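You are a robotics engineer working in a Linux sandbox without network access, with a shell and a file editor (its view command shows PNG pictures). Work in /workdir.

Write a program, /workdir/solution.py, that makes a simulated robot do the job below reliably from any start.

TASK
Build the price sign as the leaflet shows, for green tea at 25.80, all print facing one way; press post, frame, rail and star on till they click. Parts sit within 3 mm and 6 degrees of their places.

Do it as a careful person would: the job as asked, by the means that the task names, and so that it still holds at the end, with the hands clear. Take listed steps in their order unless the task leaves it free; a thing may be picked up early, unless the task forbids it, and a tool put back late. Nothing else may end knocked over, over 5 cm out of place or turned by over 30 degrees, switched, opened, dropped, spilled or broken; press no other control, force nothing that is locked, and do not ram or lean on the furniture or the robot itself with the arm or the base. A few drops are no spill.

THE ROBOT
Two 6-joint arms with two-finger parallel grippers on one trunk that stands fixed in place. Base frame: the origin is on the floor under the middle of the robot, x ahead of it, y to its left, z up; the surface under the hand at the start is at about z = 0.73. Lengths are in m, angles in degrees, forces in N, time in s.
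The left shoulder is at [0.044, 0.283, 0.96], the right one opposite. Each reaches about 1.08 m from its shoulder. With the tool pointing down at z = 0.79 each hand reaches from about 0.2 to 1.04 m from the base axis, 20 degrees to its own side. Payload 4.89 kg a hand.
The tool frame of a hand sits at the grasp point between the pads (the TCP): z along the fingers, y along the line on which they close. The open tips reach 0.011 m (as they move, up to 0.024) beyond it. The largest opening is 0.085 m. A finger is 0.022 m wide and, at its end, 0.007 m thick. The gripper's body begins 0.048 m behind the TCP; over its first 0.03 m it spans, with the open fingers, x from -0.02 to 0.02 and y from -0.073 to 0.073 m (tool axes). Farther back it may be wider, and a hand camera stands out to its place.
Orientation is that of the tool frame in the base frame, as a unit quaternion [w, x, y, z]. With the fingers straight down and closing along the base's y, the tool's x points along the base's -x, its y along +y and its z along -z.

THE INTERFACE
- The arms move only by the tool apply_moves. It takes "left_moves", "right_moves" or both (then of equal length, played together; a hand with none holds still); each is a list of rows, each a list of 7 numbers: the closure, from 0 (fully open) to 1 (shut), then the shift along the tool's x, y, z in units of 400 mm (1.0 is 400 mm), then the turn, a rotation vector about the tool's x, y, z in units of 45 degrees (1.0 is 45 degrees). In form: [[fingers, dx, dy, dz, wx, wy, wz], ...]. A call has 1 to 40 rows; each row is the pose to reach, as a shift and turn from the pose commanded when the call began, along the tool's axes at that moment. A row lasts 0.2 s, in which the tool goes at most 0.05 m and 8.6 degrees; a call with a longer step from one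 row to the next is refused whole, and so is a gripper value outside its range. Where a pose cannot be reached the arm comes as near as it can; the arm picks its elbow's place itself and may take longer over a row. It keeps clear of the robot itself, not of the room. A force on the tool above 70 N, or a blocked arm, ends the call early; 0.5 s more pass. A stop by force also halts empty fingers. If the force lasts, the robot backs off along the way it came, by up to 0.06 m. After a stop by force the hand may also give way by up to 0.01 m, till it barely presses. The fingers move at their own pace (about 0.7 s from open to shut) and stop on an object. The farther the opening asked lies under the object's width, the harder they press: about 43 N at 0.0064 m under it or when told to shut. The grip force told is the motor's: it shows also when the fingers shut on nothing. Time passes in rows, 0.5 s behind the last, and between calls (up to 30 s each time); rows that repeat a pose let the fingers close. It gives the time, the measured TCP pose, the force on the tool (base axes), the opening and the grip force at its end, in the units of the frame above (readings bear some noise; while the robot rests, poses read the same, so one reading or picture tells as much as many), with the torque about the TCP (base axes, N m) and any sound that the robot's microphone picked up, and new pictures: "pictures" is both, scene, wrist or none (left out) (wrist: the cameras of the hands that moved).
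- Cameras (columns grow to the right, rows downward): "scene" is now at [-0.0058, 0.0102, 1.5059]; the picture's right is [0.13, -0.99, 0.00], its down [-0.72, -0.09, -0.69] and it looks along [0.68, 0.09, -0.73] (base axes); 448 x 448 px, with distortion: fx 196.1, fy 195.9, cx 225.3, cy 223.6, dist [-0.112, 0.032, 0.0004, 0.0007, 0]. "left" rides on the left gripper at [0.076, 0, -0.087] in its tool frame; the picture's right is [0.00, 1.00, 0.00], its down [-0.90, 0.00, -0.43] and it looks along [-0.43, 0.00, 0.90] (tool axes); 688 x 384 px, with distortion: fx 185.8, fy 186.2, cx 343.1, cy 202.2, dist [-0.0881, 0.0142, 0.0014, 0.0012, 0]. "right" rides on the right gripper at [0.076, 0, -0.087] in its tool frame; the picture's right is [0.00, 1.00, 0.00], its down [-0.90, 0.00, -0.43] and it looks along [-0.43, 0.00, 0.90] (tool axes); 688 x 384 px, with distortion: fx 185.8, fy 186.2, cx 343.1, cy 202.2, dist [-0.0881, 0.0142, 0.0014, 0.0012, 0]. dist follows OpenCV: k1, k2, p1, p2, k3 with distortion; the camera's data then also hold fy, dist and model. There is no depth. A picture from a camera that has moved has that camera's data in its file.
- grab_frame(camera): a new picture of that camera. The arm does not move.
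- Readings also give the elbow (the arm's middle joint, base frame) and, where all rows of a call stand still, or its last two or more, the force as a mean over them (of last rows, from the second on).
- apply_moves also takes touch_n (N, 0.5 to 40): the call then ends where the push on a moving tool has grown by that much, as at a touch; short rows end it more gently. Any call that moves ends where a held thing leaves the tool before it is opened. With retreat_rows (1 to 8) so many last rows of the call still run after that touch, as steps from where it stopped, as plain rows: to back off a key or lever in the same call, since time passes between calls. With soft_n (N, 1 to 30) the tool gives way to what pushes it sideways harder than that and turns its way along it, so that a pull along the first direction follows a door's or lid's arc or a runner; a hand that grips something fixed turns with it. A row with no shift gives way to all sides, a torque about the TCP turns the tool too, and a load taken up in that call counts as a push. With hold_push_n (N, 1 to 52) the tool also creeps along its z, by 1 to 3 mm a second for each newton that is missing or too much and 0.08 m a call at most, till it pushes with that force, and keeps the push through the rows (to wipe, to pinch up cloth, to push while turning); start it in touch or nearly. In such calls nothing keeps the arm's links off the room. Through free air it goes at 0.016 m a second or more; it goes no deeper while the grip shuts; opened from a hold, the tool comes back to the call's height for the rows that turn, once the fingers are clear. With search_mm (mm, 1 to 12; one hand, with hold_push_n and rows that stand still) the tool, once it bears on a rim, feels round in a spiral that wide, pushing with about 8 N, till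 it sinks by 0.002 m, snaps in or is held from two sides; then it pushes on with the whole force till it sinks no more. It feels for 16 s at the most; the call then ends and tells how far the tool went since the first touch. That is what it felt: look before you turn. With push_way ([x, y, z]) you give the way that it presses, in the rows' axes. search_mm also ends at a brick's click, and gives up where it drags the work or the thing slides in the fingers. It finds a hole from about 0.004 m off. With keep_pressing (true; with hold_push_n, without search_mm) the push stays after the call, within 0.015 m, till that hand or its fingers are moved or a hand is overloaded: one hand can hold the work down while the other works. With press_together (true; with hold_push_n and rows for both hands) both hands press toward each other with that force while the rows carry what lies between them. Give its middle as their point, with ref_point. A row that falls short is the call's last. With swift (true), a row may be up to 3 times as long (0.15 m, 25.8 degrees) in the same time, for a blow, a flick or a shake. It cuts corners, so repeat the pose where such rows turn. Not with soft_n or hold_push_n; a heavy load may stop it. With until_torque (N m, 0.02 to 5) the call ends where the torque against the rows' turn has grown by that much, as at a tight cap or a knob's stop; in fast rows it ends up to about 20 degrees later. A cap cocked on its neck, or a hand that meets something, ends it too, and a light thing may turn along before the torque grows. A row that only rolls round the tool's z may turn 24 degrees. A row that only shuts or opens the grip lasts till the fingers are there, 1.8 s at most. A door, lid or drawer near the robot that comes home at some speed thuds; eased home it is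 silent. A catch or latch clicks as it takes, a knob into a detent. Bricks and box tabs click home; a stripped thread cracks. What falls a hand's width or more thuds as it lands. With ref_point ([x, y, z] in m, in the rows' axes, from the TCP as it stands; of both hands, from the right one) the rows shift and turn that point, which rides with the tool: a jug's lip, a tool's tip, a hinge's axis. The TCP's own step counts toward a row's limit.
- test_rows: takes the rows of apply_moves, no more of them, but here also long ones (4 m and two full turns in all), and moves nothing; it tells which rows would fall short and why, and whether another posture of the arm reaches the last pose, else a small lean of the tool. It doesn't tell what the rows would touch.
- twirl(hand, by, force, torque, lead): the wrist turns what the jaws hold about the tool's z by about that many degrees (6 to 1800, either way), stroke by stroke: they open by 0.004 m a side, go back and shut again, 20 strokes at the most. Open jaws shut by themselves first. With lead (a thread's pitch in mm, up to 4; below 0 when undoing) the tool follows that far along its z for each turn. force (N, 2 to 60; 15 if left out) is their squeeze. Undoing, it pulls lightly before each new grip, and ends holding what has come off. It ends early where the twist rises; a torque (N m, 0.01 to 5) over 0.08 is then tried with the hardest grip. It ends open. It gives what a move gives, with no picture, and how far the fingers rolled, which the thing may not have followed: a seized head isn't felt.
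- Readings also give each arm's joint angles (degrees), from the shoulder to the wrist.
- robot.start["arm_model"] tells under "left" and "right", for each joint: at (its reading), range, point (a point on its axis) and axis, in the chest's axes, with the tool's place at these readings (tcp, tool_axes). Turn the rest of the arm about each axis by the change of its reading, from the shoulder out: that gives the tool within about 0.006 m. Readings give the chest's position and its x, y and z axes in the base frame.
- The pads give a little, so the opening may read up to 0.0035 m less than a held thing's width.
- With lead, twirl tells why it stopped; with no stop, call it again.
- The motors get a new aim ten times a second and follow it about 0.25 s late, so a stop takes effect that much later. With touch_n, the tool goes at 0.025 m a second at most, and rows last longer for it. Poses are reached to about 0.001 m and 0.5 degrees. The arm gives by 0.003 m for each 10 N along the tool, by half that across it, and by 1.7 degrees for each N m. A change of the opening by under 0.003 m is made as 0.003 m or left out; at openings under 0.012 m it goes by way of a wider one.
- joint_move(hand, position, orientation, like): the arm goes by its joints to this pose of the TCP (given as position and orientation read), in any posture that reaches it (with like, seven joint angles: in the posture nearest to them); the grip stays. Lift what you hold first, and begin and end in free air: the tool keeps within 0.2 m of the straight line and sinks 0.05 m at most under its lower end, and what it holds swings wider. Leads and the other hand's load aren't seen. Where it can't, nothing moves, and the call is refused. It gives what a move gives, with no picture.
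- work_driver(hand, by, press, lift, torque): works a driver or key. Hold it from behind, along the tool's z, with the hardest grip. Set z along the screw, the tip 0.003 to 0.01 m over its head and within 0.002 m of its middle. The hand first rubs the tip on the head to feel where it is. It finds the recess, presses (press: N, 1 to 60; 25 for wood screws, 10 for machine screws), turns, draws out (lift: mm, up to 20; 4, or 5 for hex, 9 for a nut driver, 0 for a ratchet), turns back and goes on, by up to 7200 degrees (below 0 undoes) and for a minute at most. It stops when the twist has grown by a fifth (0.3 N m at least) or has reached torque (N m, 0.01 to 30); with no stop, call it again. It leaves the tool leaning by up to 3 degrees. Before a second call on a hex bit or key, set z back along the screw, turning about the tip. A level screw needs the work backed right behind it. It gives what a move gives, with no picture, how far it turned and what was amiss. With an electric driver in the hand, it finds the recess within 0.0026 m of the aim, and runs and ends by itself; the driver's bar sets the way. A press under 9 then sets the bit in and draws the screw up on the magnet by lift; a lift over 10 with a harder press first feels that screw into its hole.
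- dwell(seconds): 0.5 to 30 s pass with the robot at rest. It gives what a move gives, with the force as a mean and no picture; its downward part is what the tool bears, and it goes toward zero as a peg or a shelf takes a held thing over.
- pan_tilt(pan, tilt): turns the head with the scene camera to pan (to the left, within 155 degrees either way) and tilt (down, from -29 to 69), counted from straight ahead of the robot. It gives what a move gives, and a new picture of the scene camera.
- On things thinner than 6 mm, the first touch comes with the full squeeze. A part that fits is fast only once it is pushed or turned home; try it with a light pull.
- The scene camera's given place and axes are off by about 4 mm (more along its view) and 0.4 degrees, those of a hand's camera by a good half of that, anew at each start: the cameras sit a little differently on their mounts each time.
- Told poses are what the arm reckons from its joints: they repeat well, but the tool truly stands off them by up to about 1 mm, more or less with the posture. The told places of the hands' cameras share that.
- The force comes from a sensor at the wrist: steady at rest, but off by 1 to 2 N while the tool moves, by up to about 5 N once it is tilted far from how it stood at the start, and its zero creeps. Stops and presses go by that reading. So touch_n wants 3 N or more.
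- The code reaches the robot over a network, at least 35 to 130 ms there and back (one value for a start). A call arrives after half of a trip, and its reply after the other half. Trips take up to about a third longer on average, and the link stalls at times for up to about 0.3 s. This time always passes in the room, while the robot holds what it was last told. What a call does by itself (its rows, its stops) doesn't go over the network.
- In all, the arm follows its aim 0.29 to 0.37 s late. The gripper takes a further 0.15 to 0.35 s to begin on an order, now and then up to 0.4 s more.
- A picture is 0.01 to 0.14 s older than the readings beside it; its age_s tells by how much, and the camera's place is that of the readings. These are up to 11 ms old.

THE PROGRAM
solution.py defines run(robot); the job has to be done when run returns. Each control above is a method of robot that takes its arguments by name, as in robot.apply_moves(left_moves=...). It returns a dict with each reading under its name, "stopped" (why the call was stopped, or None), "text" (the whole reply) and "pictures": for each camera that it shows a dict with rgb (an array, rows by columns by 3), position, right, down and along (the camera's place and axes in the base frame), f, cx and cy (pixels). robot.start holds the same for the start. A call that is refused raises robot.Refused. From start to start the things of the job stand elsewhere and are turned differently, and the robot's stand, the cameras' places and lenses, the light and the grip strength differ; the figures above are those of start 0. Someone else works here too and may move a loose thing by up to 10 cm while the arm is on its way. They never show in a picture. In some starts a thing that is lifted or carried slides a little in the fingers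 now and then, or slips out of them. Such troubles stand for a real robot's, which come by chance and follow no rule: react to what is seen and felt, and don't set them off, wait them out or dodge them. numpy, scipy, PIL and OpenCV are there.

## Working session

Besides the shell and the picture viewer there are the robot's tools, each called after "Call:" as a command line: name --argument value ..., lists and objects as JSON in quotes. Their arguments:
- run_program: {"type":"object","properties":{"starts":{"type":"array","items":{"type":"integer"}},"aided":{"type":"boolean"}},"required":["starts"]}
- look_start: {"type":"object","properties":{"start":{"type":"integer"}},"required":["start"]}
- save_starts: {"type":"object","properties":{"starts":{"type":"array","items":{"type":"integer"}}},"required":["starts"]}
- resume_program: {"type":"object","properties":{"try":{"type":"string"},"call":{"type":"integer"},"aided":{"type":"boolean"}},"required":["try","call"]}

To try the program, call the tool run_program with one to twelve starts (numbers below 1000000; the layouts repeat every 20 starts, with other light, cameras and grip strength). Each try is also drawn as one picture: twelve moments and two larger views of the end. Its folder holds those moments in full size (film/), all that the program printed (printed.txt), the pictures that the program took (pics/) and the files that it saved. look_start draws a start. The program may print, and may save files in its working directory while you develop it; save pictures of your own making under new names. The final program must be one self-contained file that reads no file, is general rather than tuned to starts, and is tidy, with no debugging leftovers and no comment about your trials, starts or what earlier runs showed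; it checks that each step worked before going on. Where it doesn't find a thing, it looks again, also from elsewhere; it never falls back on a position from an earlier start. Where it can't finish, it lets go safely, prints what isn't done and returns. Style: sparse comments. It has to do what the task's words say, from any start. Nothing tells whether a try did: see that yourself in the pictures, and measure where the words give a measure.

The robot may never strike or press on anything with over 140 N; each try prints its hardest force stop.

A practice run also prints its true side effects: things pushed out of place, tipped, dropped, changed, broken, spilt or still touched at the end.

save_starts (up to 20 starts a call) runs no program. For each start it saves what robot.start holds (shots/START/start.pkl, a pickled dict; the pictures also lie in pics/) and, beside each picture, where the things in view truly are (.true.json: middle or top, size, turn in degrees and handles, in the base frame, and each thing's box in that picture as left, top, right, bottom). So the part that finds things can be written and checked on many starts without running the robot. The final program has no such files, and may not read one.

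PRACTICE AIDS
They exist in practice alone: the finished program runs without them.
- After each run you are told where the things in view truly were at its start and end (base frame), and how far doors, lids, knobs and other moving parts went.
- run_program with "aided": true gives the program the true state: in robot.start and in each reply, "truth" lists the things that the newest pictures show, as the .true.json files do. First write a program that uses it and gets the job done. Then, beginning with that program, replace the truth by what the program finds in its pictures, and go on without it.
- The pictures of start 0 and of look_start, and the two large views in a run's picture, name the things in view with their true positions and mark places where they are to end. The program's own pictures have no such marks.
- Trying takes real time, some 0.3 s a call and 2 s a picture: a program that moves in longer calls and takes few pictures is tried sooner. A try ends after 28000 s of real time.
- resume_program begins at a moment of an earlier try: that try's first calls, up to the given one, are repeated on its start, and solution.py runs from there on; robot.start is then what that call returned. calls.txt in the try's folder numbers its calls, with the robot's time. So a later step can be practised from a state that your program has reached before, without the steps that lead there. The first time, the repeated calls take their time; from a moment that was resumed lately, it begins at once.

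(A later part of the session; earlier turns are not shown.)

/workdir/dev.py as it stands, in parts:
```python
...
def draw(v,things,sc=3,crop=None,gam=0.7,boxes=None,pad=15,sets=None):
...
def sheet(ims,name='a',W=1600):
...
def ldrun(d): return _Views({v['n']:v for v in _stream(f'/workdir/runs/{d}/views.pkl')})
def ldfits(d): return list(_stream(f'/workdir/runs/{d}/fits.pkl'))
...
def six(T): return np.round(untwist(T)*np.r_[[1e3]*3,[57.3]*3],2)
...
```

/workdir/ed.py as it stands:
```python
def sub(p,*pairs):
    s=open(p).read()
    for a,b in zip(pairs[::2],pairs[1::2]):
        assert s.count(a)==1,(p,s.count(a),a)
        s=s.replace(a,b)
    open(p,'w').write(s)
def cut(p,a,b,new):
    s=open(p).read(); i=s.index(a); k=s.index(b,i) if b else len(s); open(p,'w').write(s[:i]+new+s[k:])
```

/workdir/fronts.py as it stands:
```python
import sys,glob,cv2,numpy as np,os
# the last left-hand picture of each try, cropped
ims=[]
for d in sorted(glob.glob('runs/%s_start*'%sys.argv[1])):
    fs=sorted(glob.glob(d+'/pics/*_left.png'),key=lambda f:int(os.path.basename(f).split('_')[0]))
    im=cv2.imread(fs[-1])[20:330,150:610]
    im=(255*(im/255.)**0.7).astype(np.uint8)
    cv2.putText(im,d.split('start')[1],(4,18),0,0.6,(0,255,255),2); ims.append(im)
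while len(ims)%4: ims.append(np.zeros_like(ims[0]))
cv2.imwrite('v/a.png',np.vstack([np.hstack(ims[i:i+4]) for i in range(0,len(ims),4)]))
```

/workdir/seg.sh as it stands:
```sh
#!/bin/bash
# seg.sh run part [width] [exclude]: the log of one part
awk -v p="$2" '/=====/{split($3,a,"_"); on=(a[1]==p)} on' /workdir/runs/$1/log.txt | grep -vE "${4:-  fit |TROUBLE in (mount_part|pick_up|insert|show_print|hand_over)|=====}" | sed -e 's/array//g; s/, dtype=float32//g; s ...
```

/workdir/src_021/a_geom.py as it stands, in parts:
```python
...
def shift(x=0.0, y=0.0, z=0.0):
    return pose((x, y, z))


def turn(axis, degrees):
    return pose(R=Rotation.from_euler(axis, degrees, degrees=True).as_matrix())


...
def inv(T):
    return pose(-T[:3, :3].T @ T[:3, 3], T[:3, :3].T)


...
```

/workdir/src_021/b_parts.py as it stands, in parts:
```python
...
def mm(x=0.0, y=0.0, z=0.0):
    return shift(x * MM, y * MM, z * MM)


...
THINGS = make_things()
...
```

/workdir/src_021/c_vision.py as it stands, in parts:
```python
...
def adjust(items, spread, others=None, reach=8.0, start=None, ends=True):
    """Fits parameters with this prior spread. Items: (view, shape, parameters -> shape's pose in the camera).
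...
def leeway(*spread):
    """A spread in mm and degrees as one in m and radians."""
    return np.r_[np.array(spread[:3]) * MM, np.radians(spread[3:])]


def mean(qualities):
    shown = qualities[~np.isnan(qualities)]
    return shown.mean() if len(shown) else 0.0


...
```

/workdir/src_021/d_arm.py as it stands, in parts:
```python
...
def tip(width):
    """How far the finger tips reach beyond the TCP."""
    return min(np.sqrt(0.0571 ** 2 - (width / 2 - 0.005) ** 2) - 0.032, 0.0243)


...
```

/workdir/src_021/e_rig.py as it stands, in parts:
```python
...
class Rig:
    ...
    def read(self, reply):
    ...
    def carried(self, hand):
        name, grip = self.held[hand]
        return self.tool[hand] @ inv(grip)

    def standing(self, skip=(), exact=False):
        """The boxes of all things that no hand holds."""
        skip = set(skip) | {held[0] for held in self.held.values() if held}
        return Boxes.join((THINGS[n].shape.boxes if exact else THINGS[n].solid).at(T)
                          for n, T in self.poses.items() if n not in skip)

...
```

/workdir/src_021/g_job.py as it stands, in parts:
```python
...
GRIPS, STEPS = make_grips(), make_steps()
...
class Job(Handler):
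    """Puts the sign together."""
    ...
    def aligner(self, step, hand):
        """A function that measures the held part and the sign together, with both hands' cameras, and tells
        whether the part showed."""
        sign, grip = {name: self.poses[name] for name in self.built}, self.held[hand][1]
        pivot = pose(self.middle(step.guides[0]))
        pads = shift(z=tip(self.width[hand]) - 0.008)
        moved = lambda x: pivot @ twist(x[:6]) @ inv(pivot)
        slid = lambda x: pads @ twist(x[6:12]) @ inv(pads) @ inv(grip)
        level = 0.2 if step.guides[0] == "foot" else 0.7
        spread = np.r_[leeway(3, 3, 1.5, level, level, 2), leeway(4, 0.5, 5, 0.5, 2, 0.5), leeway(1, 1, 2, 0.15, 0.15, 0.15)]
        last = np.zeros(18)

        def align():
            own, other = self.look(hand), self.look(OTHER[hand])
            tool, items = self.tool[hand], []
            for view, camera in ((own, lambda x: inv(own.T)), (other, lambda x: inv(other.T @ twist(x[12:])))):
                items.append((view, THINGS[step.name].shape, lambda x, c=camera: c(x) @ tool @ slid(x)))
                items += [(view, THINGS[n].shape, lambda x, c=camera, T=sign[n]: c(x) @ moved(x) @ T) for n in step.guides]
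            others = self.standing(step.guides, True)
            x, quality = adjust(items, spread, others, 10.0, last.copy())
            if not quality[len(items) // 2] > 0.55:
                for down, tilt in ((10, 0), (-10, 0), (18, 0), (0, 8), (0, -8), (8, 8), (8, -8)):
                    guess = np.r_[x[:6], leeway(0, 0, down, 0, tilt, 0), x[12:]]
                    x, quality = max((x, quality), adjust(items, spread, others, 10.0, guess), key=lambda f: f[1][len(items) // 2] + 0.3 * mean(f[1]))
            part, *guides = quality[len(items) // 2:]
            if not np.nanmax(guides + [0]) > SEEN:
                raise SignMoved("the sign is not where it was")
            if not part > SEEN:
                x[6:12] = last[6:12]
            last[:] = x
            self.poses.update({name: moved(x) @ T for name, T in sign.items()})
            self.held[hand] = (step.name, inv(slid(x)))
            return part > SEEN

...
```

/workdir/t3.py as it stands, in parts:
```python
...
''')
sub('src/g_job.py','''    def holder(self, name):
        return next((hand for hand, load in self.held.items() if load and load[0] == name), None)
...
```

View /workdir/v/a.png

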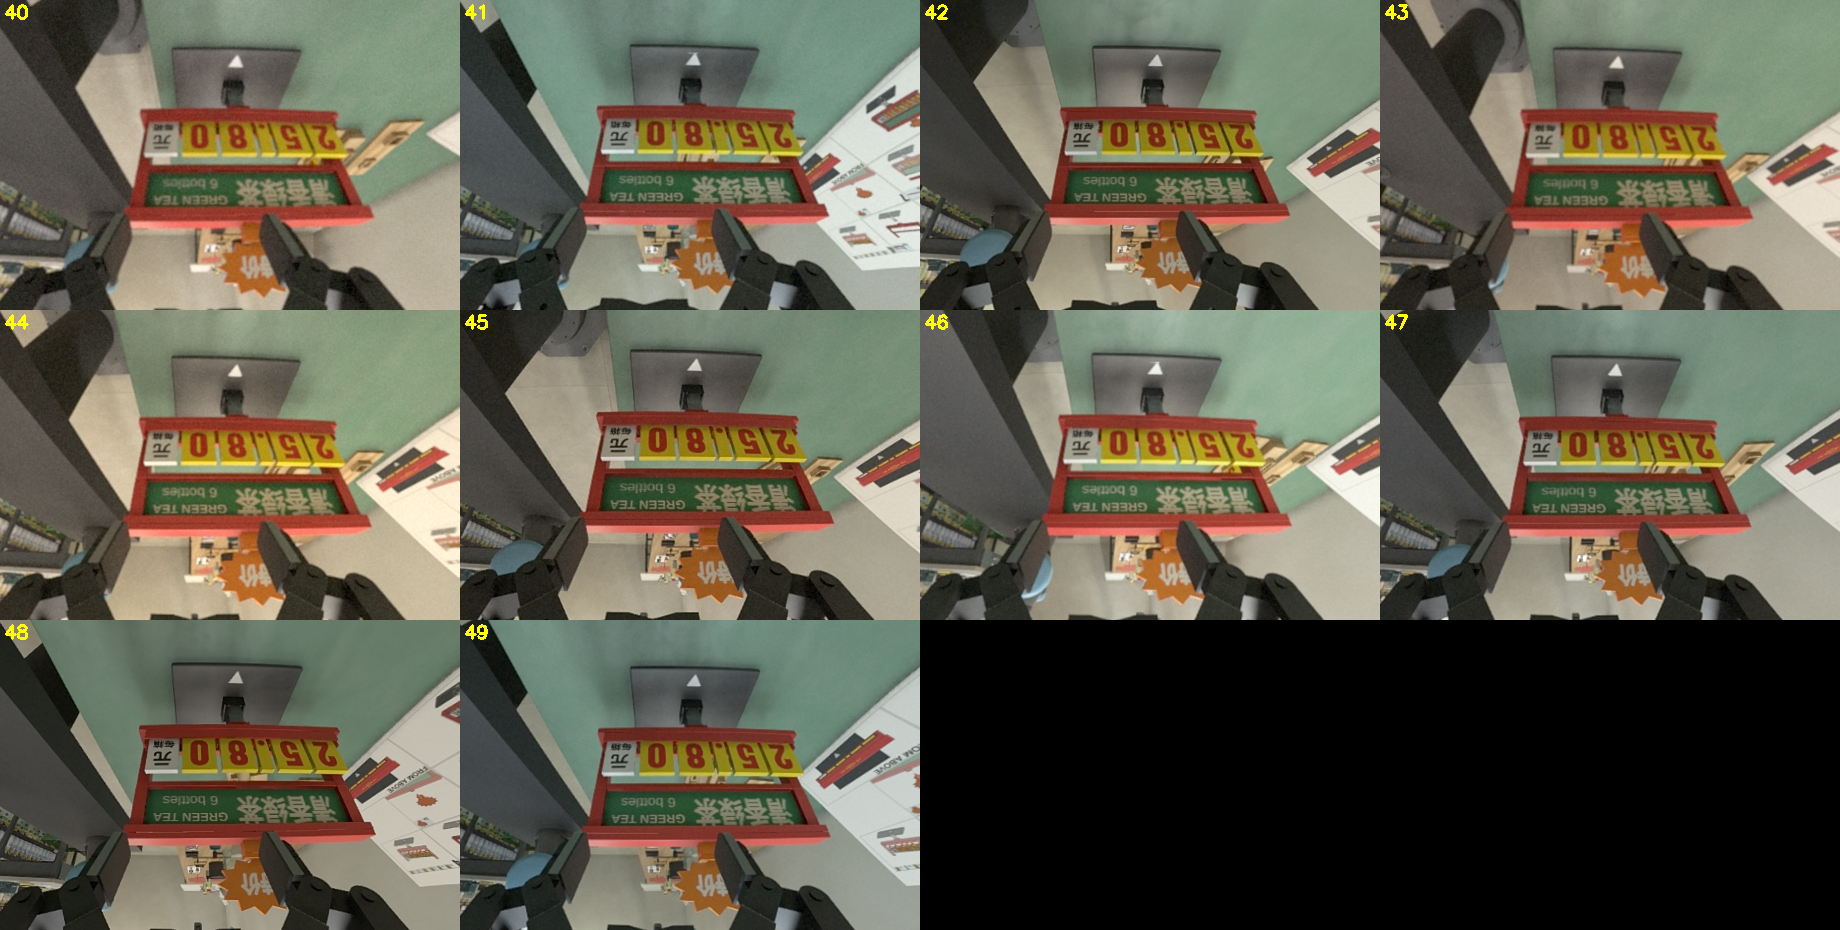

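```bash
cd /workdir && ./seg.sh 021_start45 yuan 230 'TROUBLE in (mount_part|pick_up|insert|show_print|hand_over)' | head -120
```

```text
[251] ===== yuan robot t 415.2 real 500
[254]   fit yuan@72:0.73 [-1.9  1.4  0.9 -0.3 -0.3  0.5]
[254] refit yuan 0.73 [ 726.7 -250.4  791. ] yaw -114.8 lean 0.5
[257]   fit yuan@73:0.83 [ 0.1 -1.   0.   0.5 -0.1 -0.4]
[257]   fit yuan@72:0.72 yuan@73:0.83 [ 0.4 -0.2 -0.6  0.1  0.2 -0.2]
[257] refit yuan 0.78 [ 727.1 -250.6  790.4] yaw -115.0 lean 0.3
[260] took yuan right cost 0.40 open 26 width 5.9 [0.7 0.  0.1]
[265]   fit yuan@74:0.41 frame@74:0.74 yuan@75:0.49 frame@75:0.73 [-0.3 -0.8 -0.6 -0.1 -0.1  0.1] [ 0.   0.2 -1.1  0.1  0.4  0.1] [-0.1  0.5  1.7 -0.1 -0.   0. ]
[265]   fit yuan@74:0.46 frame@74:0.75 yuan@75:0.38 frame@75:0.73 [-0.3 -0.7 -0.6 -0.1 -0.1  0.1] [-0.1  0.2 -0.7  0.1  1.   0.1] [-0.1  0.5  1.6 -0.1 -0.   0. ]
[265]   fit yuan@74:0.34 frame@74:0.76 yuan@75:0.33 frame@75:0.74 [-0.2 -0.8 -0.8 -0.1 -0.1  0.1] [-0.5  0.2 -5.4  0.   1.5  0.1] [-0.1  0.4  1.8 -0.  -0.   0. ]
[265]   fit yuan@74:0.47 frame@74:0.74 yuan@75:0.49 frame@75:0.73 [-0.2 -0.8 -0.6 -0.1 -0.1  0.1] [-0.1  0.2 -1.   0.1  0.7  0.1] [-0.1  0.5  1.7 -0.1 -0.   0. ]
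[265]   fit yuan@74:0.44 frame@74:0.74 yuan@75:0.52 frame@75:0.73 [-0.2 -0.8 -0.6 -0.  -0.1  0.1] [-0.1  0.2 -1.   0.1  0.6  0.1] [-0.1  0.5  1.7 -0.1 -0.   0. ]
[265]   fit yuan@74:0.44 frame@74:0.74 yuan@75:0.50 frame@75:0.73 [-0.2 -0.8 -0.6 -0.1 -0.1  0.1] [ 0.1  0.2 -1.1  0.1  0.4  0.1] [-0.1  0.5  1.7 -0.1 -0.   0. ]
[265]   fit yuan@74:0.43 frame@74:0.74 yuan@75:0.52 frame@75:0.73 [-0.3 -0.8 -0.6 -0.1 -0.1  0.1] [-0.1  0.2 -0.9  0.1  0.8  0.1] [-0.1  0.5  1.6 -0.1 -0.   0. ]
[265]   fit yuan@74:0.48 frame@74:0.74 yuan@75:0.49 frame@75:0.73 [-0.3 -0.7 -0.6 -0.  -0.1  0.1] [ 0.1  0.2 -0.9  0.1  0.5  0.1] [-0.1  0.5  1.7 -0.1 -0.   0. ]
[269]   fit yuan@76:0.53 frame@76:0.72 yuan@77:0.36 frame@77:0.73 [-0.1  0.4 -0.2  0.1 -0.1  0.2] [-0.1  0.2  0.4  0.2  1.5  0.1] [-0.   0.3  0.7 -0.  -0.   0. ]
[269]   fit yuan@76:0.55 frame@76:0.73 yuan@77:0.32 frame@77:0.73 [-0.2  0.4 -0.2  0.1 -0.1  0.2] [0.  0.2 0.3 0.2 1.4 0.1] [-0.   0.3  0.7 -0.  -0.   0. ]
[269]   fit yuan@76:0.52 frame@76:0.73 yuan@77:0.36 frame@77:0.74 [-0.1  0.4 -0.2  0.1 -0.1  0.2] [-0.1  0.2  0.4  0.2  1.7  0.1] [-0.   0.3  0.7 -0.   0.   0. ]
[269]   fit yuan@76:0.55 frame@76:0.71 yuan@77:0.29 frame@77:0.74 [-0.1  0.4 -0.2  0.1 -0.1  0.2] [0.1 0.2 0.4 0.2 1.3 0.1] [-0.   0.3  0.7 -0.  -0.   0. ]
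[269]   fit yuan@76:0.54 frame@76:0.71 yuan@77:0.33 frame@77:0.73 [-0.1  0.4 -0.2  0.1 -0.1  0.2] [-0.   0.2  0.4  0.2  1.5  0.1] [-0.   0.3  0.7 -0.  -0.   0. ]
[269]   fit yuan@76:0.83 frame@76:0.71 yuan@77:0.19 frame@77:0.75 [-0.2  0.2 -0.1  0.1 -0.1  0.1] [0.3 0.2 3.5 0.2 1.4 0.1] [-0.1  0.4  1.  -0.  -0.   0. ]
[269]   fit yuan@76:0.52 frame@76:0.71 yuan@77:0.34 frame@77:0.74 [-0.1  0.4 -0.2  0.1 -0.1  0.2] [-0.   0.2  0.3  0.2  1.4  0.1] [-0.   0.3  0.7 -0.   0.   0. ]
[269]   fit yuan@76:0.57 frame@76:0.72 yuan@77:0.30 frame@77:0.73 [-0.2  0.4 -0.2  0.1 -0.1  0.2] [0.1 0.2 0.4 0.2 1.3 0.1] [-0.1  0.3  0.7 -0.  -0.   0. ]
[273]   fit yuan@78:0.55 frame@78:0.73 yuan@79:0.33 frame@79:0.74 [-0.1  0.3 -0.2  0.1 -0.2  0.3] [-0.1  0.3 -0.5  0.1  1.   0.1] [ 0.1  0.3  0.7 -0.   0.   0. ]
[273]   fit yuan@78:0.55 frame@78:0.73 yuan@79:0.33 frame@79:0.74 [-0.1  0.3 -0.2  0.1 -0.2  0.3] [-0.1  0.3 -0.4  0.1  1.1  0.1] [ 0.1  0.3  0.7 -0.   0.   0. ]
[273]   fit yuan@78:0.50 frame@78:0.72 yuan@79:0.32 frame@79:0.74 [-0.   0.3 -0.2  0.1 -0.2  0.3] [-0.1  0.3 -0.4  0.1  1.1  0.1] [ 0.1  0.3  0.7 -0.   0.   0. ]
[273]   fit yuan@78:0.55 frame@78:0.72 yuan@79:0.33 frame@79:0.75 [-0.1  0.3 -0.2  0.1 -0.2  0.3] [-0.1  0.3 -0.4  0.1  1.1  0.1] [ 0.1  0.3  0.7 -0.   0.   0. ]
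[273]   fit yuan@78:0.55 frame@78:0.72 yuan@79:0.34 frame@79:0.75 [-0.1  0.3 -0.2  0.1 -0.2  0.3] [-0.1  0.3 -0.3  0.1  1.1  0.1] [ 0.1  0.3  0.7 -0.   0.   0. ]
[273]   fit yuan@78:0.55 frame@78:0.73 yuan@79:0.31 frame@79:0.74 [-0.1  0.3 -0.2  0.1 -0.2  0.3] [-0.1  0.3 -0.3  0.1  1.1  0.1] [ 0.1  0.3  0.6 -0.   0.   0. ]
[273]   fit yuan@78:0.56 frame@78:0.71 yuan@79:0.33 frame@79:0.74 [-0.1  0.3 -0.2  0.1 -0.2  0.3] [-0.1  0.3 -0.3  0.1  1.1  0.1] [ 0.1  0.3  0.7 -0.   0.   0. ]
[273]   fit yuan@78:0.54 frame@78:0.71 yuan@79:0.32 frame@79:0.74 [-0.1  0.3 -0.2  0.1 -0.2  0.3] [-0.   0.3 -0.3  0.1  1.   0.1] [ 0.1  0.3  0.7 -0.   0.   0. ]
[277] touch yuan off goal [ 0.26  0.29 15.34] force [2.2 0.6 1.1] width 5.9 True
[282]   fit yuan@80:0.58 frame@80:0.76 yuan@81:0.36 frame@81:0.74 [-0.5  0.5 -0.3  0.1 -0.1  0.3] [0.3 0.3 0.5 0.  0.8 0.2] [-0.1  0.3  0.5 -0.  -0.   0. ]
[282]   fit yuan@80:0.68 frame@80:0.76 yuan@81:0.31 frame@81:0.74 [-0.5  0.4 -0.3  0.1 -0.1  0.3] [0.3 0.3 2.5 0.  1.2 0.2] [-0.2  0.3  0.5 -0.  -0.   0. ]
[282]   fit yuan@80:0.57 frame@80:0.76 yuan@81:0.36 frame@81:0.74 [-0.4  0.4 -0.3  0.1 -0.1  0.3] [ 0.2  0.3 -0.  -0.   0.8  0.2] [-0.1  0.3  0.5 -0.  -0.   0. ]
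[282]   fit yuan@80:0.61 frame@80:0.75 yuan@81:0.30 frame@81:0.74 [-0.5  0.5 -0.3  0.1 -0.1  0.3] [0.3 0.3 1.5 0.  1.  0.2] [-0.1  0.3  0.5 -0.  -0.   0. ]
[282]   fit yuan@80:0.59 frame@80:0.76 yuan@81:0.34 frame@81:0.74 [-0.5  0.5 -0.3  0.1 -0.1  0.3] [0.2 0.3 0.7 0.  1.  0.2] [-0.1  0.3  0.5 -0.  -0.   0. ]
[282]   fit yuan@80:0.58 frame@80:0.76 yuan@81:0.33 frame@81:0.75 [-0.4  0.5 -0.3  0.1 -0.1  0.3] [0.2 0.3 0.9 0.  1.  0.2] [-0.1  0.3  0.5 -0.  -0.   0. ]
[282]   fit yuan@80:0.65 frame@80:0.76 yuan@81:0.32 frame@81:0.75 [-0.5  0.4 -0.3  0.1 -0.1  0.3] [0.2 0.3 2.5 0.  1.2 0.2] [-0.2  0.3  0.6 -0.  -0.   0. ]
[282]   fit yuan@80:0.57 frame@80:0.76 yuan@81:0.35 frame@81:0.74 [-0.4  0.4 -0.3  0.1 -0.1  0.3] [ 0.3  0.3 -0.2 -0.   0.7  0.2] [-0.1  0.3  0.6 -0.  -0.   0. ]
[286] touch yuan off goal [ 0.21 -0.03 15.17] force [3.3 0.4 1.3] width 5.9 True
[287]    reply {'hold_push_n': 10, 'push_way': [0.01793895915247815, 0.004250805523647854, 0.9998300477565802], 'search_mm': 4} None [] {}
[287] search yuan off goal [-1.49  0.67 14.77] force [ 1.8 -1.4  8.2] width 5.9 False
[292]   fit yuan@82:0.41 frame@82:0.77 yuan@83:0.43 frame@83:0.77 [-2.6  1.2 -0.5  0.  -0.1  0.2] [-0.4  0.5 -0.4 -0.3  1.2  0.2] [ 0.   0.3  0.6 -0.   0.   0. ]
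[292]   fit yuan@82:0.40 frame@82:0.78 yuan@83:0.40 frame@83:0.77 [-2.7  1.3 -0.6 -0.  -0.2  0.2] [-0.2  0.5 -0.2 -0.3  1.1  0.2] [-0.   0.2  0.5 -0.   0.   0. ]
[292]   fit yuan@82:0.49 frame@82:0.77 yuan@83:0.44 frame@83:0.77 [-2.6  1.2 -0.6 -0.  -0.1  0.2] [-0.4  0.5 -0.3 -0.3  1.3  0.2] [ 0.   0.3  0.6 -0.   0.   0. ]
[292]   fit yuan@82:0.49 frame@82:0.79 yuan@83:0.34 frame@83:0.77 [-2.7  1.2 -0.6 -0.  -0.2  0.1] [-0.   0.5  3.3 -0.3  1.2  0.2] [-0.1  0.3  0.6 -0.  -0.   0. ]
[292]   fit yuan@82:0.45 frame@82:0.78 yuan@83:0.42 frame@83:0.77 [-2.7  1.2 -0.6 -0.  -0.2  0.2] [-0.3  0.5 -0.1 -0.3  1.2  0.2] [-0.   0.2  0.6 -0.   0.   0. ]
[292]   fit yuan@82:0.41 frame@82:0.77 yuan@83:0.40 frame@83:0.77 [-2.7  1.2 -0.6 -0.  -0.1  0.2] [-0.3  0.5 -0.3 -0.3  1.2  0.2] [ 0.   0.2  0.6 -0.   0.   0. ]
[292]   fit yuan@82:0.70 frame@82:0.74 yuan@83:0.17 frame@83:0.76 [-2.7  1.  -0.4  0.  -0.1  0.1] [ 0.3  0.6  4.3 -0.2  1.   0.2] [-0.1  0.4  0.8 -0.  -0.   0. ]
[292]   fit yuan@82:0.42 frame@82:0.78 yuan@83:0.41 frame@83:0.77 [-2.7  1.2 -0.6 -0.  -0.2  0.2] [-0.2  0.5 -0.2 -0.3  1.2  0.2] [-0.   0.2  0.5 -0.   0.   0. ]
[296]   fit yuan@84:0.48 frame@84:0.76 yuan@85:0.32 frame@85:0.75 [-2.7  1.1 -0.3  0.1 -0.   0.1] [ 0.2  0.3 -0.4 -0.3  0.5  0.2] [ 0.   0.4  0.7 -0.   0.   0. ]
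[296]   fit yuan@84:0.52 frame@84:0.76 yuan@85:0.32 frame@85:0.75 [-2.7  1.1 -0.3  0.1 -0.   0.1] [ 0.1  0.3 -0.4 -0.3  0.7  0.2] [ 0.   0.4  0.7 -0.   0.   0. ]
[296]   fit yuan@84:0.47 frame@84:0.76 yuan@85:0.32 frame@85:0.75 [-2.7  1.2 -0.3  0.1 -0.   0.1] [ 0.1  0.3 -0.5 -0.3  0.7  0.2] [ 0.1  0.4  0.7 -0.   0.   0. ]
[296]   fit yuan@84:0.54 frame@84:0.75 yuan@85:0.33 frame@85:0.75 [-2.7  1.1 -0.3  0.1 -0.   0.1] [ 0.1  0.3 -0.4 -0.3  0.7  0.2] [ 0.   0.4  0.7 -0.   0.   0. ]
[296]   fit yuan@84:0.48 frame@84:0.76 yuan@85:0.33 frame@85:0.75 [-2.7  1.1 -0.3  0.1 -0.   0.1] [ 0.2  0.3 -0.5 -0.3  0.6  0.2] [ 0.   0.4  0.7 -0.   0.   0. ]
[296]   fit yuan@84:0.54 frame@84:0.75 yuan@85:0.30 frame@85:0.75 [-2.7  1.2 -0.3  0.1 -0.   0.1] [ 0.2  0.3 -0.3 -0.3  0.6  0.2] [ 0.   0.4  0.7 -0.   0.   0. ]
[296]   fit yuan@84:0.48 frame@84:0.76 yuan@85:0.34 frame@85:0.75 [-2.7  1.1 -0.3  0.1 -0.   0.1] [ 0.1  0.3 -0.5 -0.3  0.6  0.2] [ 0.   0.4  0.7 -0.   0.   0. ]
[296]   fit yuan@84:0.52 frame@84:0.76 yuan@85:0.32 frame@85:0.74 [-2.7  1.1 -0.3  0.1 -0.   0.1] [ 0.2  0.4 -0.5 -0.2  0.5  0.2] [ 0.   0.4  0.7 -0.   0.   0. ]
[300] touch yuan off goal [-0.18  0.15 15.08] force [-0.2  0.   1.7] width 5.9 True
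[301]    reply {'hold_push_n': 10, 'push_way': [0.005911136974001795, 0.008064822535909757, 0.9999500072989342], 'search_mm': 5} None [] {}
[301] search yuan off goal [-1.98 -2.75 14.28] force [0.2 9.8 7.7] width 5.9 False
[302] ===== yuan_1 robot t 505.1 real 646
[306]   fit yuan@86:0.34 frame@86:0.83 yuan@87:0.50 frame@87:0.75 [-3.7 -3.3 -0.6 -0.  -0.3  1.7] [ 0.2  0.1 -1.4 -0.1 -0.1  0.1] [-0.2  0.4  0.8 -0.  -0.   0. ]
[306]   fit yuan@86:0.55 frame@86:0.81 yuan@87:0.11 frame@87:0.76 [-3.7 -3.3 -0.5 -0.1 -0.3  1.7] [0.1 0.2 3.9 0.1 0.3 0. ] [-0.3  0.5  0.6 -0.  -0.   0. ]
[306]   fit yuan@86:0.27 frame@86:0.84 yuan@87:0.39 frame@87:0.75 [-3.7 -3.3 -0.7 -0.  -0.2  1.7] [ 0.2  0.1 -4.1 -0.1 -0.2  0. ] [-0.2  0.3  1.  -0.  -0.   0. ]
[306]   fit yuan@86:0.75 frame@86:0.83 yuan@87:0.60 frame@87:0.76 [-3.7 -3.3 -0.3 -0.1 -0.3  1.7] [ 0.5  0.3 14.2  0.1 -0.2 -0. ] [-0.4  0.7  0.3 -0.1 -0.   0. ]
[306]   fit yuan@86:0.34 frame@86:0.81 yuan@87:0.49 frame@87:0.75 [-3.7 -3.3 -0.6 -0.1 -0.3  1.7] [ 0.2  0.1 -1.4 -0.1 -0.1  0.1] [-0.2  0.4  0.9 -0.  -0.   0. ]
[306]   fit yuan@86:0.34 frame@86:0.81 yuan@87:0.48 frame@87:0.75 [-3.7 -3.3 -0.6 -0.  -0.2  1.7] [ 0.2  0.1 -1.4 -0.  -0.   0.1] [-0.2  0.4  0.8 -0.  -0.   0. ]
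[306]   fit yuan@86:0.30 frame@86:0.82 yuan@87:0.49 frame@87:0.75 [-3.7 -3.3 -0.7 -0.1 -0.3  1.7] [ 0.2  0.1 -1.5 -0.1 -0.   0.1] [-0.2  0.4  0.8 -0.  -0.   0. ]
[306]   fit yuan@86:0.50 frame@86:0.81 yuan@87:0.17 frame@87:0.75 [-3.7 -3.3 -0.5 -0.1 -0.3  1.7] [0.1 0.2 4.5 0.  0.3 0. ] [-0.3  0.5  0.6 -0.  -0.   0. ]
[310]   fit yuan@88:0.89 frame@88:0.85 yuan@89:0.53 frame@89:0.71 [-3.7 -2.1  0.1 -0.1 -0.4  1.6] [-0.1  0.4 14.3  0.  -0.2 -0. ] [-0.1  0.6 -0.1 -0.1 -0.  -0. ]
[310]   fit yuan@88:0.87 frame@88:0.85 yuan@89:0.51 frame@89:0.70 [-3.7 -2.1  0.1 -0.1 -0.4  1.6] [-0.1  0.4 14.2  0.  -0.2 -0. ] [-0.   0.6 -0.  -0.1 -0.  -0. ]
[310]   fit yuan@88:0.54 frame@88:0.86 yuan@89:0.40 frame@89:0.70 [-3.7 -1.6 -0.5 -0.1 -0.4  1.8] [ 3.7  0.2  0.1 -0.1  0.5  0.1] [ 0.2  0.1 -0.5 -0.   0.   0. ]
[310]   fit yuan@88:0.89 frame@88:0.87 yuan@89:0.53 frame@89:0.71 [-3.7 -2.1  0.1 -0.1 -0.4  1.6] [-0.2  0.4 14.3  0.  -0.  -0. ] [-0.1  0.6 -0.1 -0.1 -0.   0. ]
[310]   fit yuan@88:0.57 frame@88:0.86 yuan@89:0.40 frame@89:0.70 [-3.6 -1.7 -0.5 -0.1 -0.4  1.8] [ 3.8  0.2  0.  -0.1  0.5  0.1] [ 0.1  0.1 -0.6 -0.   0.   0. ]
[310]   fit yuan@88:0.56 frame@88:0.86 yuan@89:0.37 frame@89:0.70 [-3.6 -1.7 -0.5 -0.1 -0.4  1.8] [ 3.7  0.2  0.  -0.1  0.5  0.1] [ 0.1  0.1 -0.6 -0.   0.   0. ]
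[310]   fit yuan@88:0.56 frame@88:0.86 yuan@89:0.43 frame@89:0.71 [-3.6 -1.7 -0.5 -0.1 -0.4  1.8] [ 3.8  0.2  0.  -0.1  0.6  0.1] [ 0.1  0.  -0.6 -0.   0.   0. ]
[310]   fit yuan@88:0.81 frame@88:0.87 yuan@89:0.16 frame@89:0.70 [-3.7 -1.7 -0.3 -0.1 -0.4  1.8] [4.1 0.4 8.6 0.1 0.4 0.1] [ 0.1  0.2 -0.5 -0.   0.   0. ]
[314] touch yuan off goal [-0.38 -0.4   0.64] force [-0.2 -0.2  0.9] width 5.9 True
[317]   fit yuan@90:0.59 [-0.   0.1 -0.1 -0.4  0.5  0. ]
[317] shows yuan True [366.9  33.9 856.7] yaw -177.5 lean 0.7
```

```bash
cd /workdir && cat > /tmp/a.py <<'E'
exec(open('dev.py').read())
V=ldrun('021_start45'); F=ldfits('021_start45'); ims=[]
for n in (74,75,76,77,88,89):
    fs=[f for f in F if any(i[0]==n for i in f)]
    v=V[n]
    ims.append(draw(v,[(THINGS[nm].shape,v.T@C) for k,nm,_,C in fs[0] if k==n and nm=='yuan'],5,'auto',pad=25))
sheet(ims)
E
python3 /tmp/a.py
```

```text
(no output)
```

View /workdir/v/a.png

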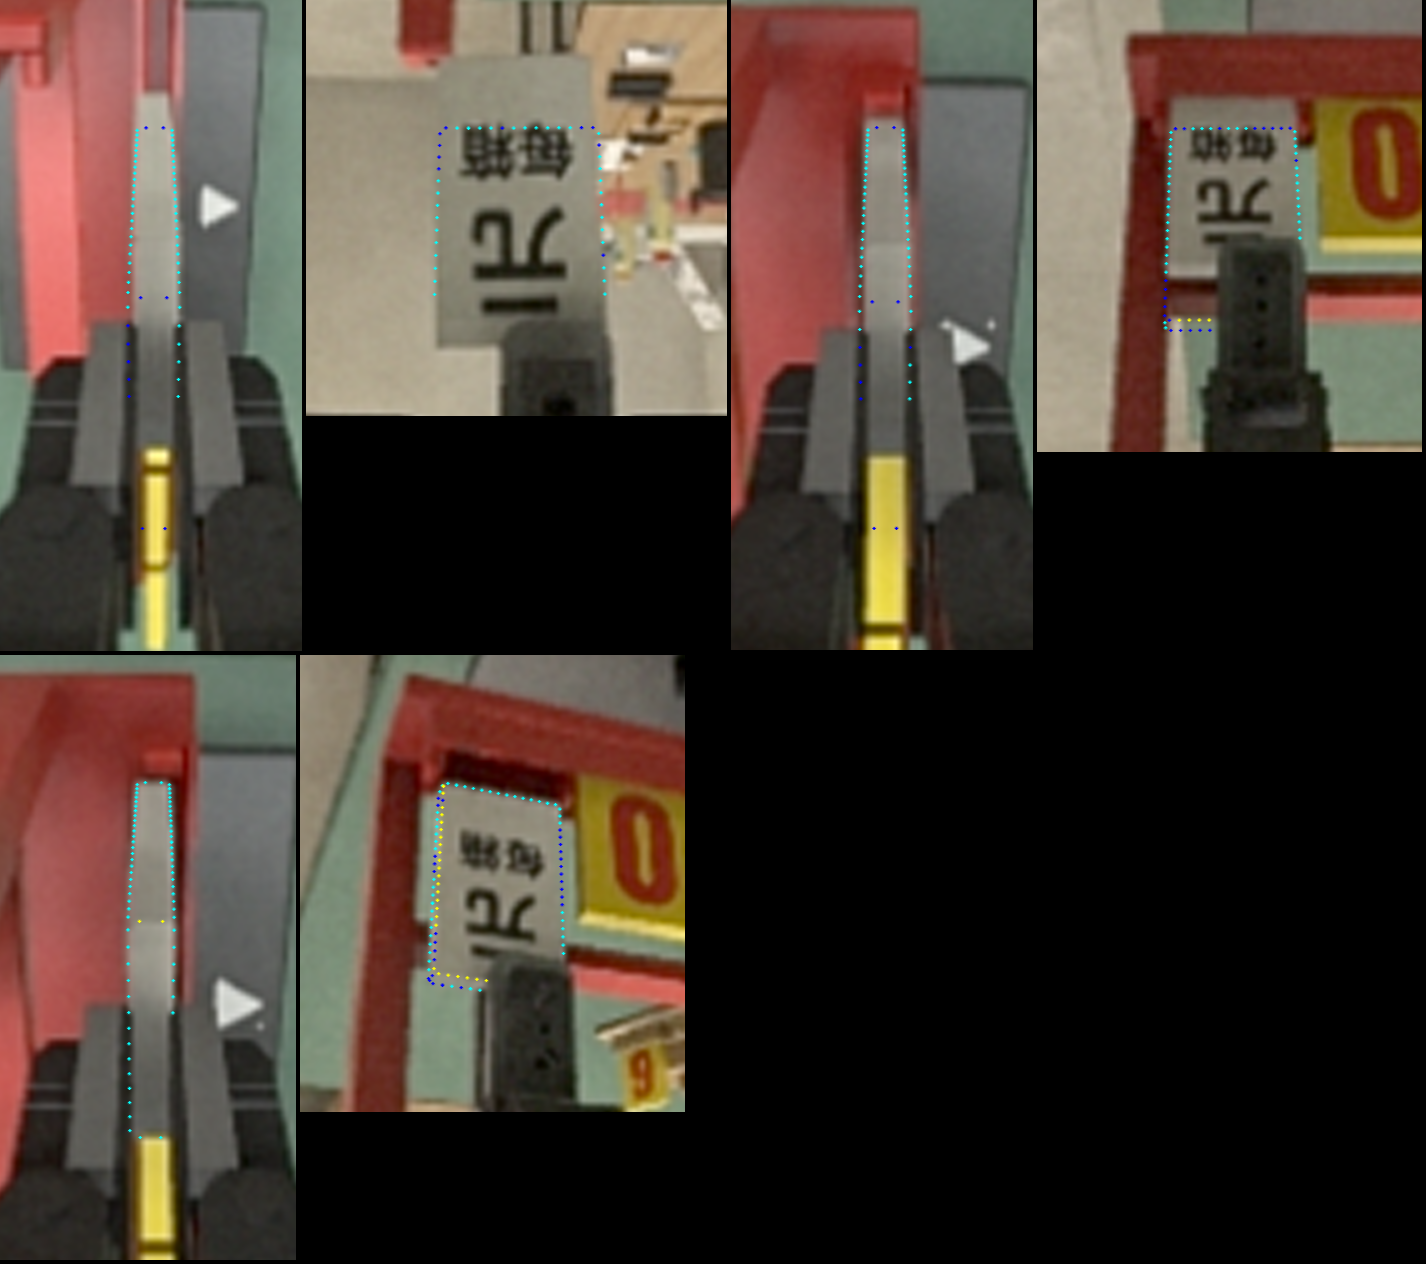

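```bash
cd /workdir; cat > t13.py <<'E'
import sys
exec(open('dev.py').read())
STEP={s.name:s for s in STEPS}
def pairs(run):
    F=ldfits(run); seen={}
    for f in F:
        ns=sorted({i[0] for i in f})
        if len(ns)==2 and len(f)>=4 and f[0][1] in STEP: seen.setdefault(f[0][1],[]); seen[f[0][1]]+= [tuple(ns)] if tuple(ns) not in seen[f[0][1]] else []
    return seen
def trial(V,ns,name,slide):
    own,other=V[ns[0]],V[ns[1]]; hand=own.hand
    j=Job.__new__(Job); j.poses=dict(own.poses); j.held=dict(own.held); j.tool=dict(own.tools)
    j.built=['foot']+[s.name for s in STEPS[:[s.name for s in STEPS].index(name)]]
    j.width={hand:GRIPS[name][0].width}; j.look=lambda c: own if c==hand else other
    pads=shift(z=tip(j.width[hand])-0.008)
    g=j.held[hand][1]; j.held[hand]=(name,g@pads@slide@inv(pads))
    try: ok=j.aligner(STEP[name],hand)()
    except Trouble: return None,None
    return ok,inv(j.poses[STEP[name].guides[0]])@j.carried(hand)
tot={}
for run in sys.argv[2:]:
    V=ldrun(run)
    for name,ps in pairs(run).items():
        if sys.argv[1]!='all' and name not in sys.argv[1].split(','): continue
        for ns in (ps[0],ps[-1]):
            ok,ref=trial(V,ns,name,np.eye(4)); row=[]
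            for z,a in ((6,0),(10,0),(14,0),(19,0),(8,6)):
                k,T=trial(V,ns,name,mm(z=z)@turn('y',a))
                e=np.abs(six(inv(ref)@T)[:3]).max() if k is not None and ref is not None else 99
                row.append('%4.1f%s'%(e,' ' if k else '?')); t=tot.setdefault(name,[0,0,0]); t[0]+=1; t[1]+=bool(k and e>2); t[2]+=not k
            if any(r[-1]=='?' or float(r)>2 for r in row) or not ok: print(run,name,ns,ok,*row,flush=True)
print('name: [trials, wrong, unseen]',tot)
E
export OMP_NUM_THREADS=1; (time python3 t13.py all 021_start40 021_start41 021_start42 > /tmp/o1) 2>&1 | grep real & python3 t13.py all 021_start45 021_start46 021_start47 > /tmp/o2; wait; cat /tmp/o1 /tmp/o2
```

```text
real	1m40.628s
021_start40 post (21, 22) True  0.0   0.1   0.1   0.2   6.9 
021_start40 post (23, 24) True  0.1   0.1   0.1   0.6   4.4 
021_start40 . (39, 40) True  0.0   0.1  13.7? 23.4   0.5 
021_start40 . (41, 42) True  0.2   0.3   0.7  22.3   0.8 
021_start40 2 (60, 61) True  0.2   0.1  13.5? 18.5?  4.6 
021_start40 5 (67, 68) True  0.2   0.3   0.5  19.1?  1.9 
021_start40 8 (74, 75) True  0.3   0.2   0.5  19.7?  1.2 
021_start40 0 (81, 82) True  0.1   0.2   0.5  18.9?  0.9 
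021_start40 yuan (86, 87) True 16.2  16.3  16.5  26.5  16.3 
021_start40 yuan (88, 89) True  0.1   0.1   0.2  16.6   0.6 
021_start41 post (24, 25) True  0.2   0.2   0.2  14.8?  7.6 
021_start41 post (26, 27) True  0.1   0.3  11.6? 15.8?  5.2 
021_start41 . (38, 39) True  0.1   0.2  21.9  23.1   0.7 
021_start41 . (40, 41) True  0.1   0.3  21.9  22.2   0.7 
021_start41 2 (47, 48) True  0.0   0.1   0.2  18.6?  0.6 
021_start41 5 (52, 53) True  0.2   3.1   3.1   3.1   1.0 
021_start41 5 (56, 57) True  0.0   0.1   0.1  19.1?  1.5 
021_start41 8 (63, 64) True  0.1   0.2   0.3  19.0?  0.7 
021_start41 0 (70, 71) True  0.2   0.2   0.4  19.4?  0.5 
021_start41 yuan (75, 76) True  0.1   0.2   0.1  26.7  16.4 
021_start41 yuan (77, 78) True  0.4   0.4   0.4  25.9   0.6 
021_start42 post (24, 25) True  0.3   0.4   0.5  14.0?  9.6 
021_start42 post (26, 27) True  0.3   0.4   0.4  16.4?  5.1 
021_start42 frame (31, 32) True  0.1   0.2   0.4   6.3   3.7 
021_start42 . (38, 39) True  0.1   0.1   0.2  22.8   1.1 
021_start42 . (40, 41) True  0.2   0.4  22.6  22.8   1.3 
021_start42 8 (68, 69) True  0.2   0.3   0.4  19.0?  0.6 
021_start42 0 (75, 76) True  0.1   0.2   0.3  18.6?  0.6 
021_start42 yuan (92, 93) True  0.1   0.3   0.1  19.2   3.9 
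name: [trials, wrong, unseen] {'post': [30, 6, 5], 'frame': [30, 2, 0], '.': [30, 9, 1], '2': [30, 1, 3], '5': [30, 3, 2], '8': [30, 0, 3], '0': [30, 0, 3], 'yuan': [30, 11, 0], 'card': [30, 0, 0], 'rail': [30, 0, 0], 'star': [30, 0, 0]}
021_start45 post (21, 22) True  0.3   0.5   0.5   1.5   8.4 
021_start45 frame (30, 31) True  0.2   0.3   0.7   0.7   3.1 
021_start45 . (35, 36) True  0.1   0.2   0.2  22.9   0.5 
021_start45 . (37, 38) True  0.1   0.3   6.4  23.0   0.7 
021_start45 5 (55, 56) True  0.2   0.3   0.4  18.7?  0.7 
021_start45 8 (62, 63) True  0.1   0.1   0.2  18.9?  0.6 
021_start45 0 (69, 70) True  0.1   0.2   0.3  18.9?  0.5 
021_start45 yuan (74, 75) True  8.1  10.3  10.4  10.6   8.1 
021_start45 yuan (88, 89) True  0.2   4.8   0.5  15.7   4.0 
021_start46 post (21, 22) True  0.3   0.5   0.8   2.8   5.6 
021_start46 post (23, 24) True  0.1   0.1   0.3   0.2   4.0 
021_start46 . (35, 36) True  0.1   0.2  22.5  23.1   1.7 
021_start46 . (37, 38) True  0.2   0.5  13.2? 22.7   1.3 
021_start46 5 (51, 52) True  0.2   0.2   0.4  18.4?  1.3 
021_start46 8 (58, 59) True  0.2   0.2   0.5  19.3?  0.5 
021_start46 0 (65, 66) True  0.2   0.3   0.4  19.3?  0.6 
021_start46 yuan (70, 71) True  0.1   0.1   0.2  26.9   2.3 
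021_start46 yuan (72, 73) True  0.1   0.2   0.3  26.0   1.3 
021_start47 post (21, 22) True  0.5   0.8   0.7  17.3?  1.9 
021_start47 post (23, 24) True  0.5   0.3   2.8   5.1   2.1 
021_start47 . (35, 36) True  0.0   0.0  13.9? 23.0   0.4 
021_start47 . (37, 38) True  0.3   0.3  21.8  22.3   0.9 
021_start47 5 (51, 52) True  0.4   0.3   0.3  19.2?  1.1 
021_start47 8 (58, 59) True  0.1   0.1   0.3  19.1?  0.6 
021_start47 0 (65, 66) True  0.0   0.2   0.3  19.6?  0.6 
021_start47 yuan (70, 71) True  0.1   0.2   0.2  27.1   2.3 
name: [trials, wrong, unseen] {'post': [30, 7, 1], 'frame': [30, 1, 0], '.': [30, 9, 2], '2': [30, 0, 0], '5': [30, 0, 3], '8': [30, 0, 3], '0': [30, 0, 3], 'yuan': [30, 13, 0], 'card': [30, 0, 0], 'rail': [30, 0, 0], 'star': [30, 0, 0]}
```

```bash
cd /workdir && cat > /tmp/e.py <<'E'
from ed import *
cut('src/g_job.py','''            others = self.standing(step.guides, True)
            x, quality = adjust(items, spread, others, 10.0, last.copy())''','''            part, *guides = quality''','''            others = self.standing(step.guides, True)
            x, quality = adjust(items, spread, others, 10.0, last.copy())
            merit = lambda x, quality: mean(quality[::len(items) // 2]) + 0.3 * mean(quality) - 2 * abs(x[8] - last[8])
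            for down, tilt in ((5, 0), (10, 0), (15, 0), (20, 0), (-6, 0), (0, 7), (0, -7), (8, 7), (8, -7)):
                if not quality[::len(items) // 2].min() > 0.75:
                    guess = np.r_[x[:6], leeway(0, 0, down, 0, tilt, 0), x[12:]]
                    x, quality = max((x, quality), adjust(items, spread, others, 5.0, guess), key=lambda f: merit(*f))
''')
sub('src/g_job.py','leeway(4, 0.5, 5, 0.5, 2, 0.5)','leeway(4, 0.5, 8, 0.5, 2, 0.5)')
E
python3 /tmp/e.py; export OMP_NUM_THREADS=1; (time python3 t13.py all 021_start40 021_start41 021_start42 > /tmp/o1) 2>&1 | grep real & python3 t13.py all 021_start45 021_start46 021_start47 > /tmp/o2; wait; cat /tmp/o1 /tmp/o2
```

```text
real	4m4.690s
021_start40 post (23, 24) True  0.2   0.2   0.2   0.2   4.4 
021_start40 2 (60, 61) True  0.8   0.3   0.2   0.1   4.8 
021_start41 post (24, 25) True  0.2   0.2   0.2   0.4   6.0 
021_start41 5 (52, 53) True  0.1   0.1   3.0   3.1   1.0 
021_start42 post (24, 25) True  0.1   0.0   0.2   0.2   9.5 
021_start42 post (26, 27) True  0.1   0.1   0.1   0.2   5.1 
021_start42 yuan (92, 93) True  0.1   0.1   0.1   0.0   3.6 
name: [trials, wrong, unseen] {'post': [30, 4, 0], 'frame': [30, 0, 0], '.': [30, 0, 0], '2': [30, 1, 0], '5': [30, 2, 0], '8': [30, 0, 0], '0': [30, 0, 0], 'yuan': [30, 1, 0], 'card': [30, 0, 0], 'rail': [30, 0, 0], 'star': [30, 0, 0]}
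021_start45 post (21, 22) True  0.1   0.2   0.1   0.3   6.2 
021_start45 yuan (74, 75) True  0.1   0.1  16.4  16.5   3.8 
021_start45 yuan (88, 89) True  0.1   0.1   0.1   0.2   3.5 
021_start46 post (21, 22) True  0.2   5.3?  8.0? 11.4?  3.1 
021_start46 yuan (70, 71) True  0.0   0.0   0.0   0.1   2.5 
021_start47 post (21, 22) True  0.4   0.5   1.0   0.8   5.0 
021_start47 post (23, 24) True  0.1   0.2   0.2   0.3   6.3 
name: [trials, wrong, unseen] {'post': [30, 4, 3], 'frame': [30, 0, 0], '.': [30, 0, 0], '2': [30, 0, 0], '5': [30, 0, 0], '8': [30, 0, 0], '0': [30, 0, 0], 'yuan': [30, 5, 0], 'card': [30, 0, 0], 'rail': [30, 0, 0], 'star': [30, 0, 0]}
```

```bash
cd /workdir && cat > /tmp/a.py <<'E'
import re,glob,numpy as np,collections
R=collections.defaultdict(list)
for f in glob.glob('/workdir/runs/0[12][1379]_*/log.txt'):
    for l in open(f):
        if '  fit' in l and l.count('[')==4:
            items=re.findall(r'(\S+)@\d+:([-\d.nan]+)',l); n=len(items)//2
            x=np.array([float(a) for b in re.findall(r'\[([^\]]*)\]',l)[1:] for a in b.split()])
            if float(items[n][1])>0.55 and float(items[0][1])>0.55: R[items[0][0]].append((*x[6:12],f.split('/')[3],l.split()[0]))
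for k,r in R.items():
    a=np.array([x[:6] for x in r]); print(k,len(a),'|x| 90/99',np.percentile(abs(a[:,0]),[90,99]).round(1),'z max',a[:,2].min(),a[:,2].max(),'roty 90/99/max',np.percentile(abs(a[:,4]),[90,99,100]).round(1),r[abs(a[:,4]).argmax()][6:])
E
python3 /tmp/a.py
```

```text
frame 79 |x| 90/99 [1.2 1.9] z max -2.1 7.2 roty 90/99/max [0.4 0.8 0.9] ('013_start5', '[99]')
2 50 |x| 90/99 [1.  1.8] z max -1.7 5.0 roty 90/99/max [0.9 2.2 2.4] ('017_start19', '[186]')
. 26 |x| 90/99 [0.8 1. ] z max -1.1 0.6 roty 90/99/max [0.9 1.3 1.4] ('019_start26', '[301]')
5 55 |x| 90/99 [0.9 1.1] z max -1.8 1.9 roty 90/99/max [0.6 0.9 1. ] ('019_start38', '[392]')
8 42 |x| 90/99 [0.8 1.2] z max -1.2 12.0 roty 90/99/max [0.7 1.3 1.3] ('021_start43', '[207]')
0 45 |x| 90/99 [0.8 0.9] z max -1.6 4.4 roty 90/99/max [0.6 0.8 0.8] ('017_start9', '[454]')
yuan 39 |x| 90/99 [2.  2.9] z max -1.5 14.2 roty 90/99/max [2.5 3.  3.1] ('017_start9', '[499]')
rail 55 |x| 90/99 [1.4 2.8] z max -9.6 6.3 roty 90/99/max [0.5 1.8 1.9] ('017_start9', '[640]')
star 45 |x| 90/99 [0.9 3.7] z max -2.3 11.9 roty 90/99/max [0.7 1.9 1.9] ('017_start19', '[528]')
foot 4 |x| 90/99 [0.5 0.6] z max -1.0 1.0 roty 90/99/max [2.2 2.5 2.5] ('011_start8', '[90]')
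post 22 |x| 90/99 [0.6 1. ] z max -0.6 1.4 roty 90/99/max [1.4 1.4 1.4] ('021_start47', '[70]')
card 32 |x| 90/99 [1.  1.5] z max -1.3 5.0 roty 90/99/max [0.3 0.4 0.4] ('019_start23', '[827]')
```

```bash
cd /workdir && sed -i 's/leeway(4, 0.5, 8, 0.5, 2, 0.5)/leeway(5, 0.5, 8, 0.5, 3.5, 0.5)/; s/adjust(items, spread, others, 5.0, guess)/adjust(items, spread, others, 6.0, guess)/' src/g_job.py; export OMP_NUM_THREADS=1; python3 t13.py post,yuan,.,5 021_start40 021_start41 021_start42 021_start43 021_start44 > /tmp/o1 & python3 t13.py post,yuan,.,5 021_start45 021_start46 021_start47 021_start48 021_start49 > /tmp/o2; wait; cat /tmp/o1 /tmp/o2
```

```text
021_start41 5 (52, 53) True  0.1   0.1   3.0   3.1   0.4 
021_start43 yuan (70, 71) True  0.1   0.1   0.1  20.8?  0.7 
021_start43 yuan (76, 77) True  0.2   9.5   9.6   9.8   0.7 
name: [trials, wrong, unseen] {'post': [50, 0, 0], '.': [50, 0, 0], '5': [50, 2, 0], 'yuan': [50, 3, 1]}
021_start45 post (21, 22) True  0.1   0.1   0.2   0.3   6.1 
021_start45 yuan (74, 75) True  0.1   0.1  16.5  26.8   3.2 
021_start46 post (21, 22) True  2.5   0.3   0.3   0.3   0.2 
021_start47 post (21, 22) True  0.4   0.3   0.5   0.6   2.3 
021_start47 post (23, 24) True  0.2   0.4   0.2   0.3   2.7 
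021_start48 5 (67, 68) True  0.1   0.1   0.1   0.2   2.7 
021_start49 post (24, 25) True  0.8   4.6   4.6   4.8   4.5 
name: [trials, wrong, unseen] {'post': [50, 8, 0], '.': [50, 0, 0], '5': [50, 1, 0], 'yuan': [50, 3, 0]}
```

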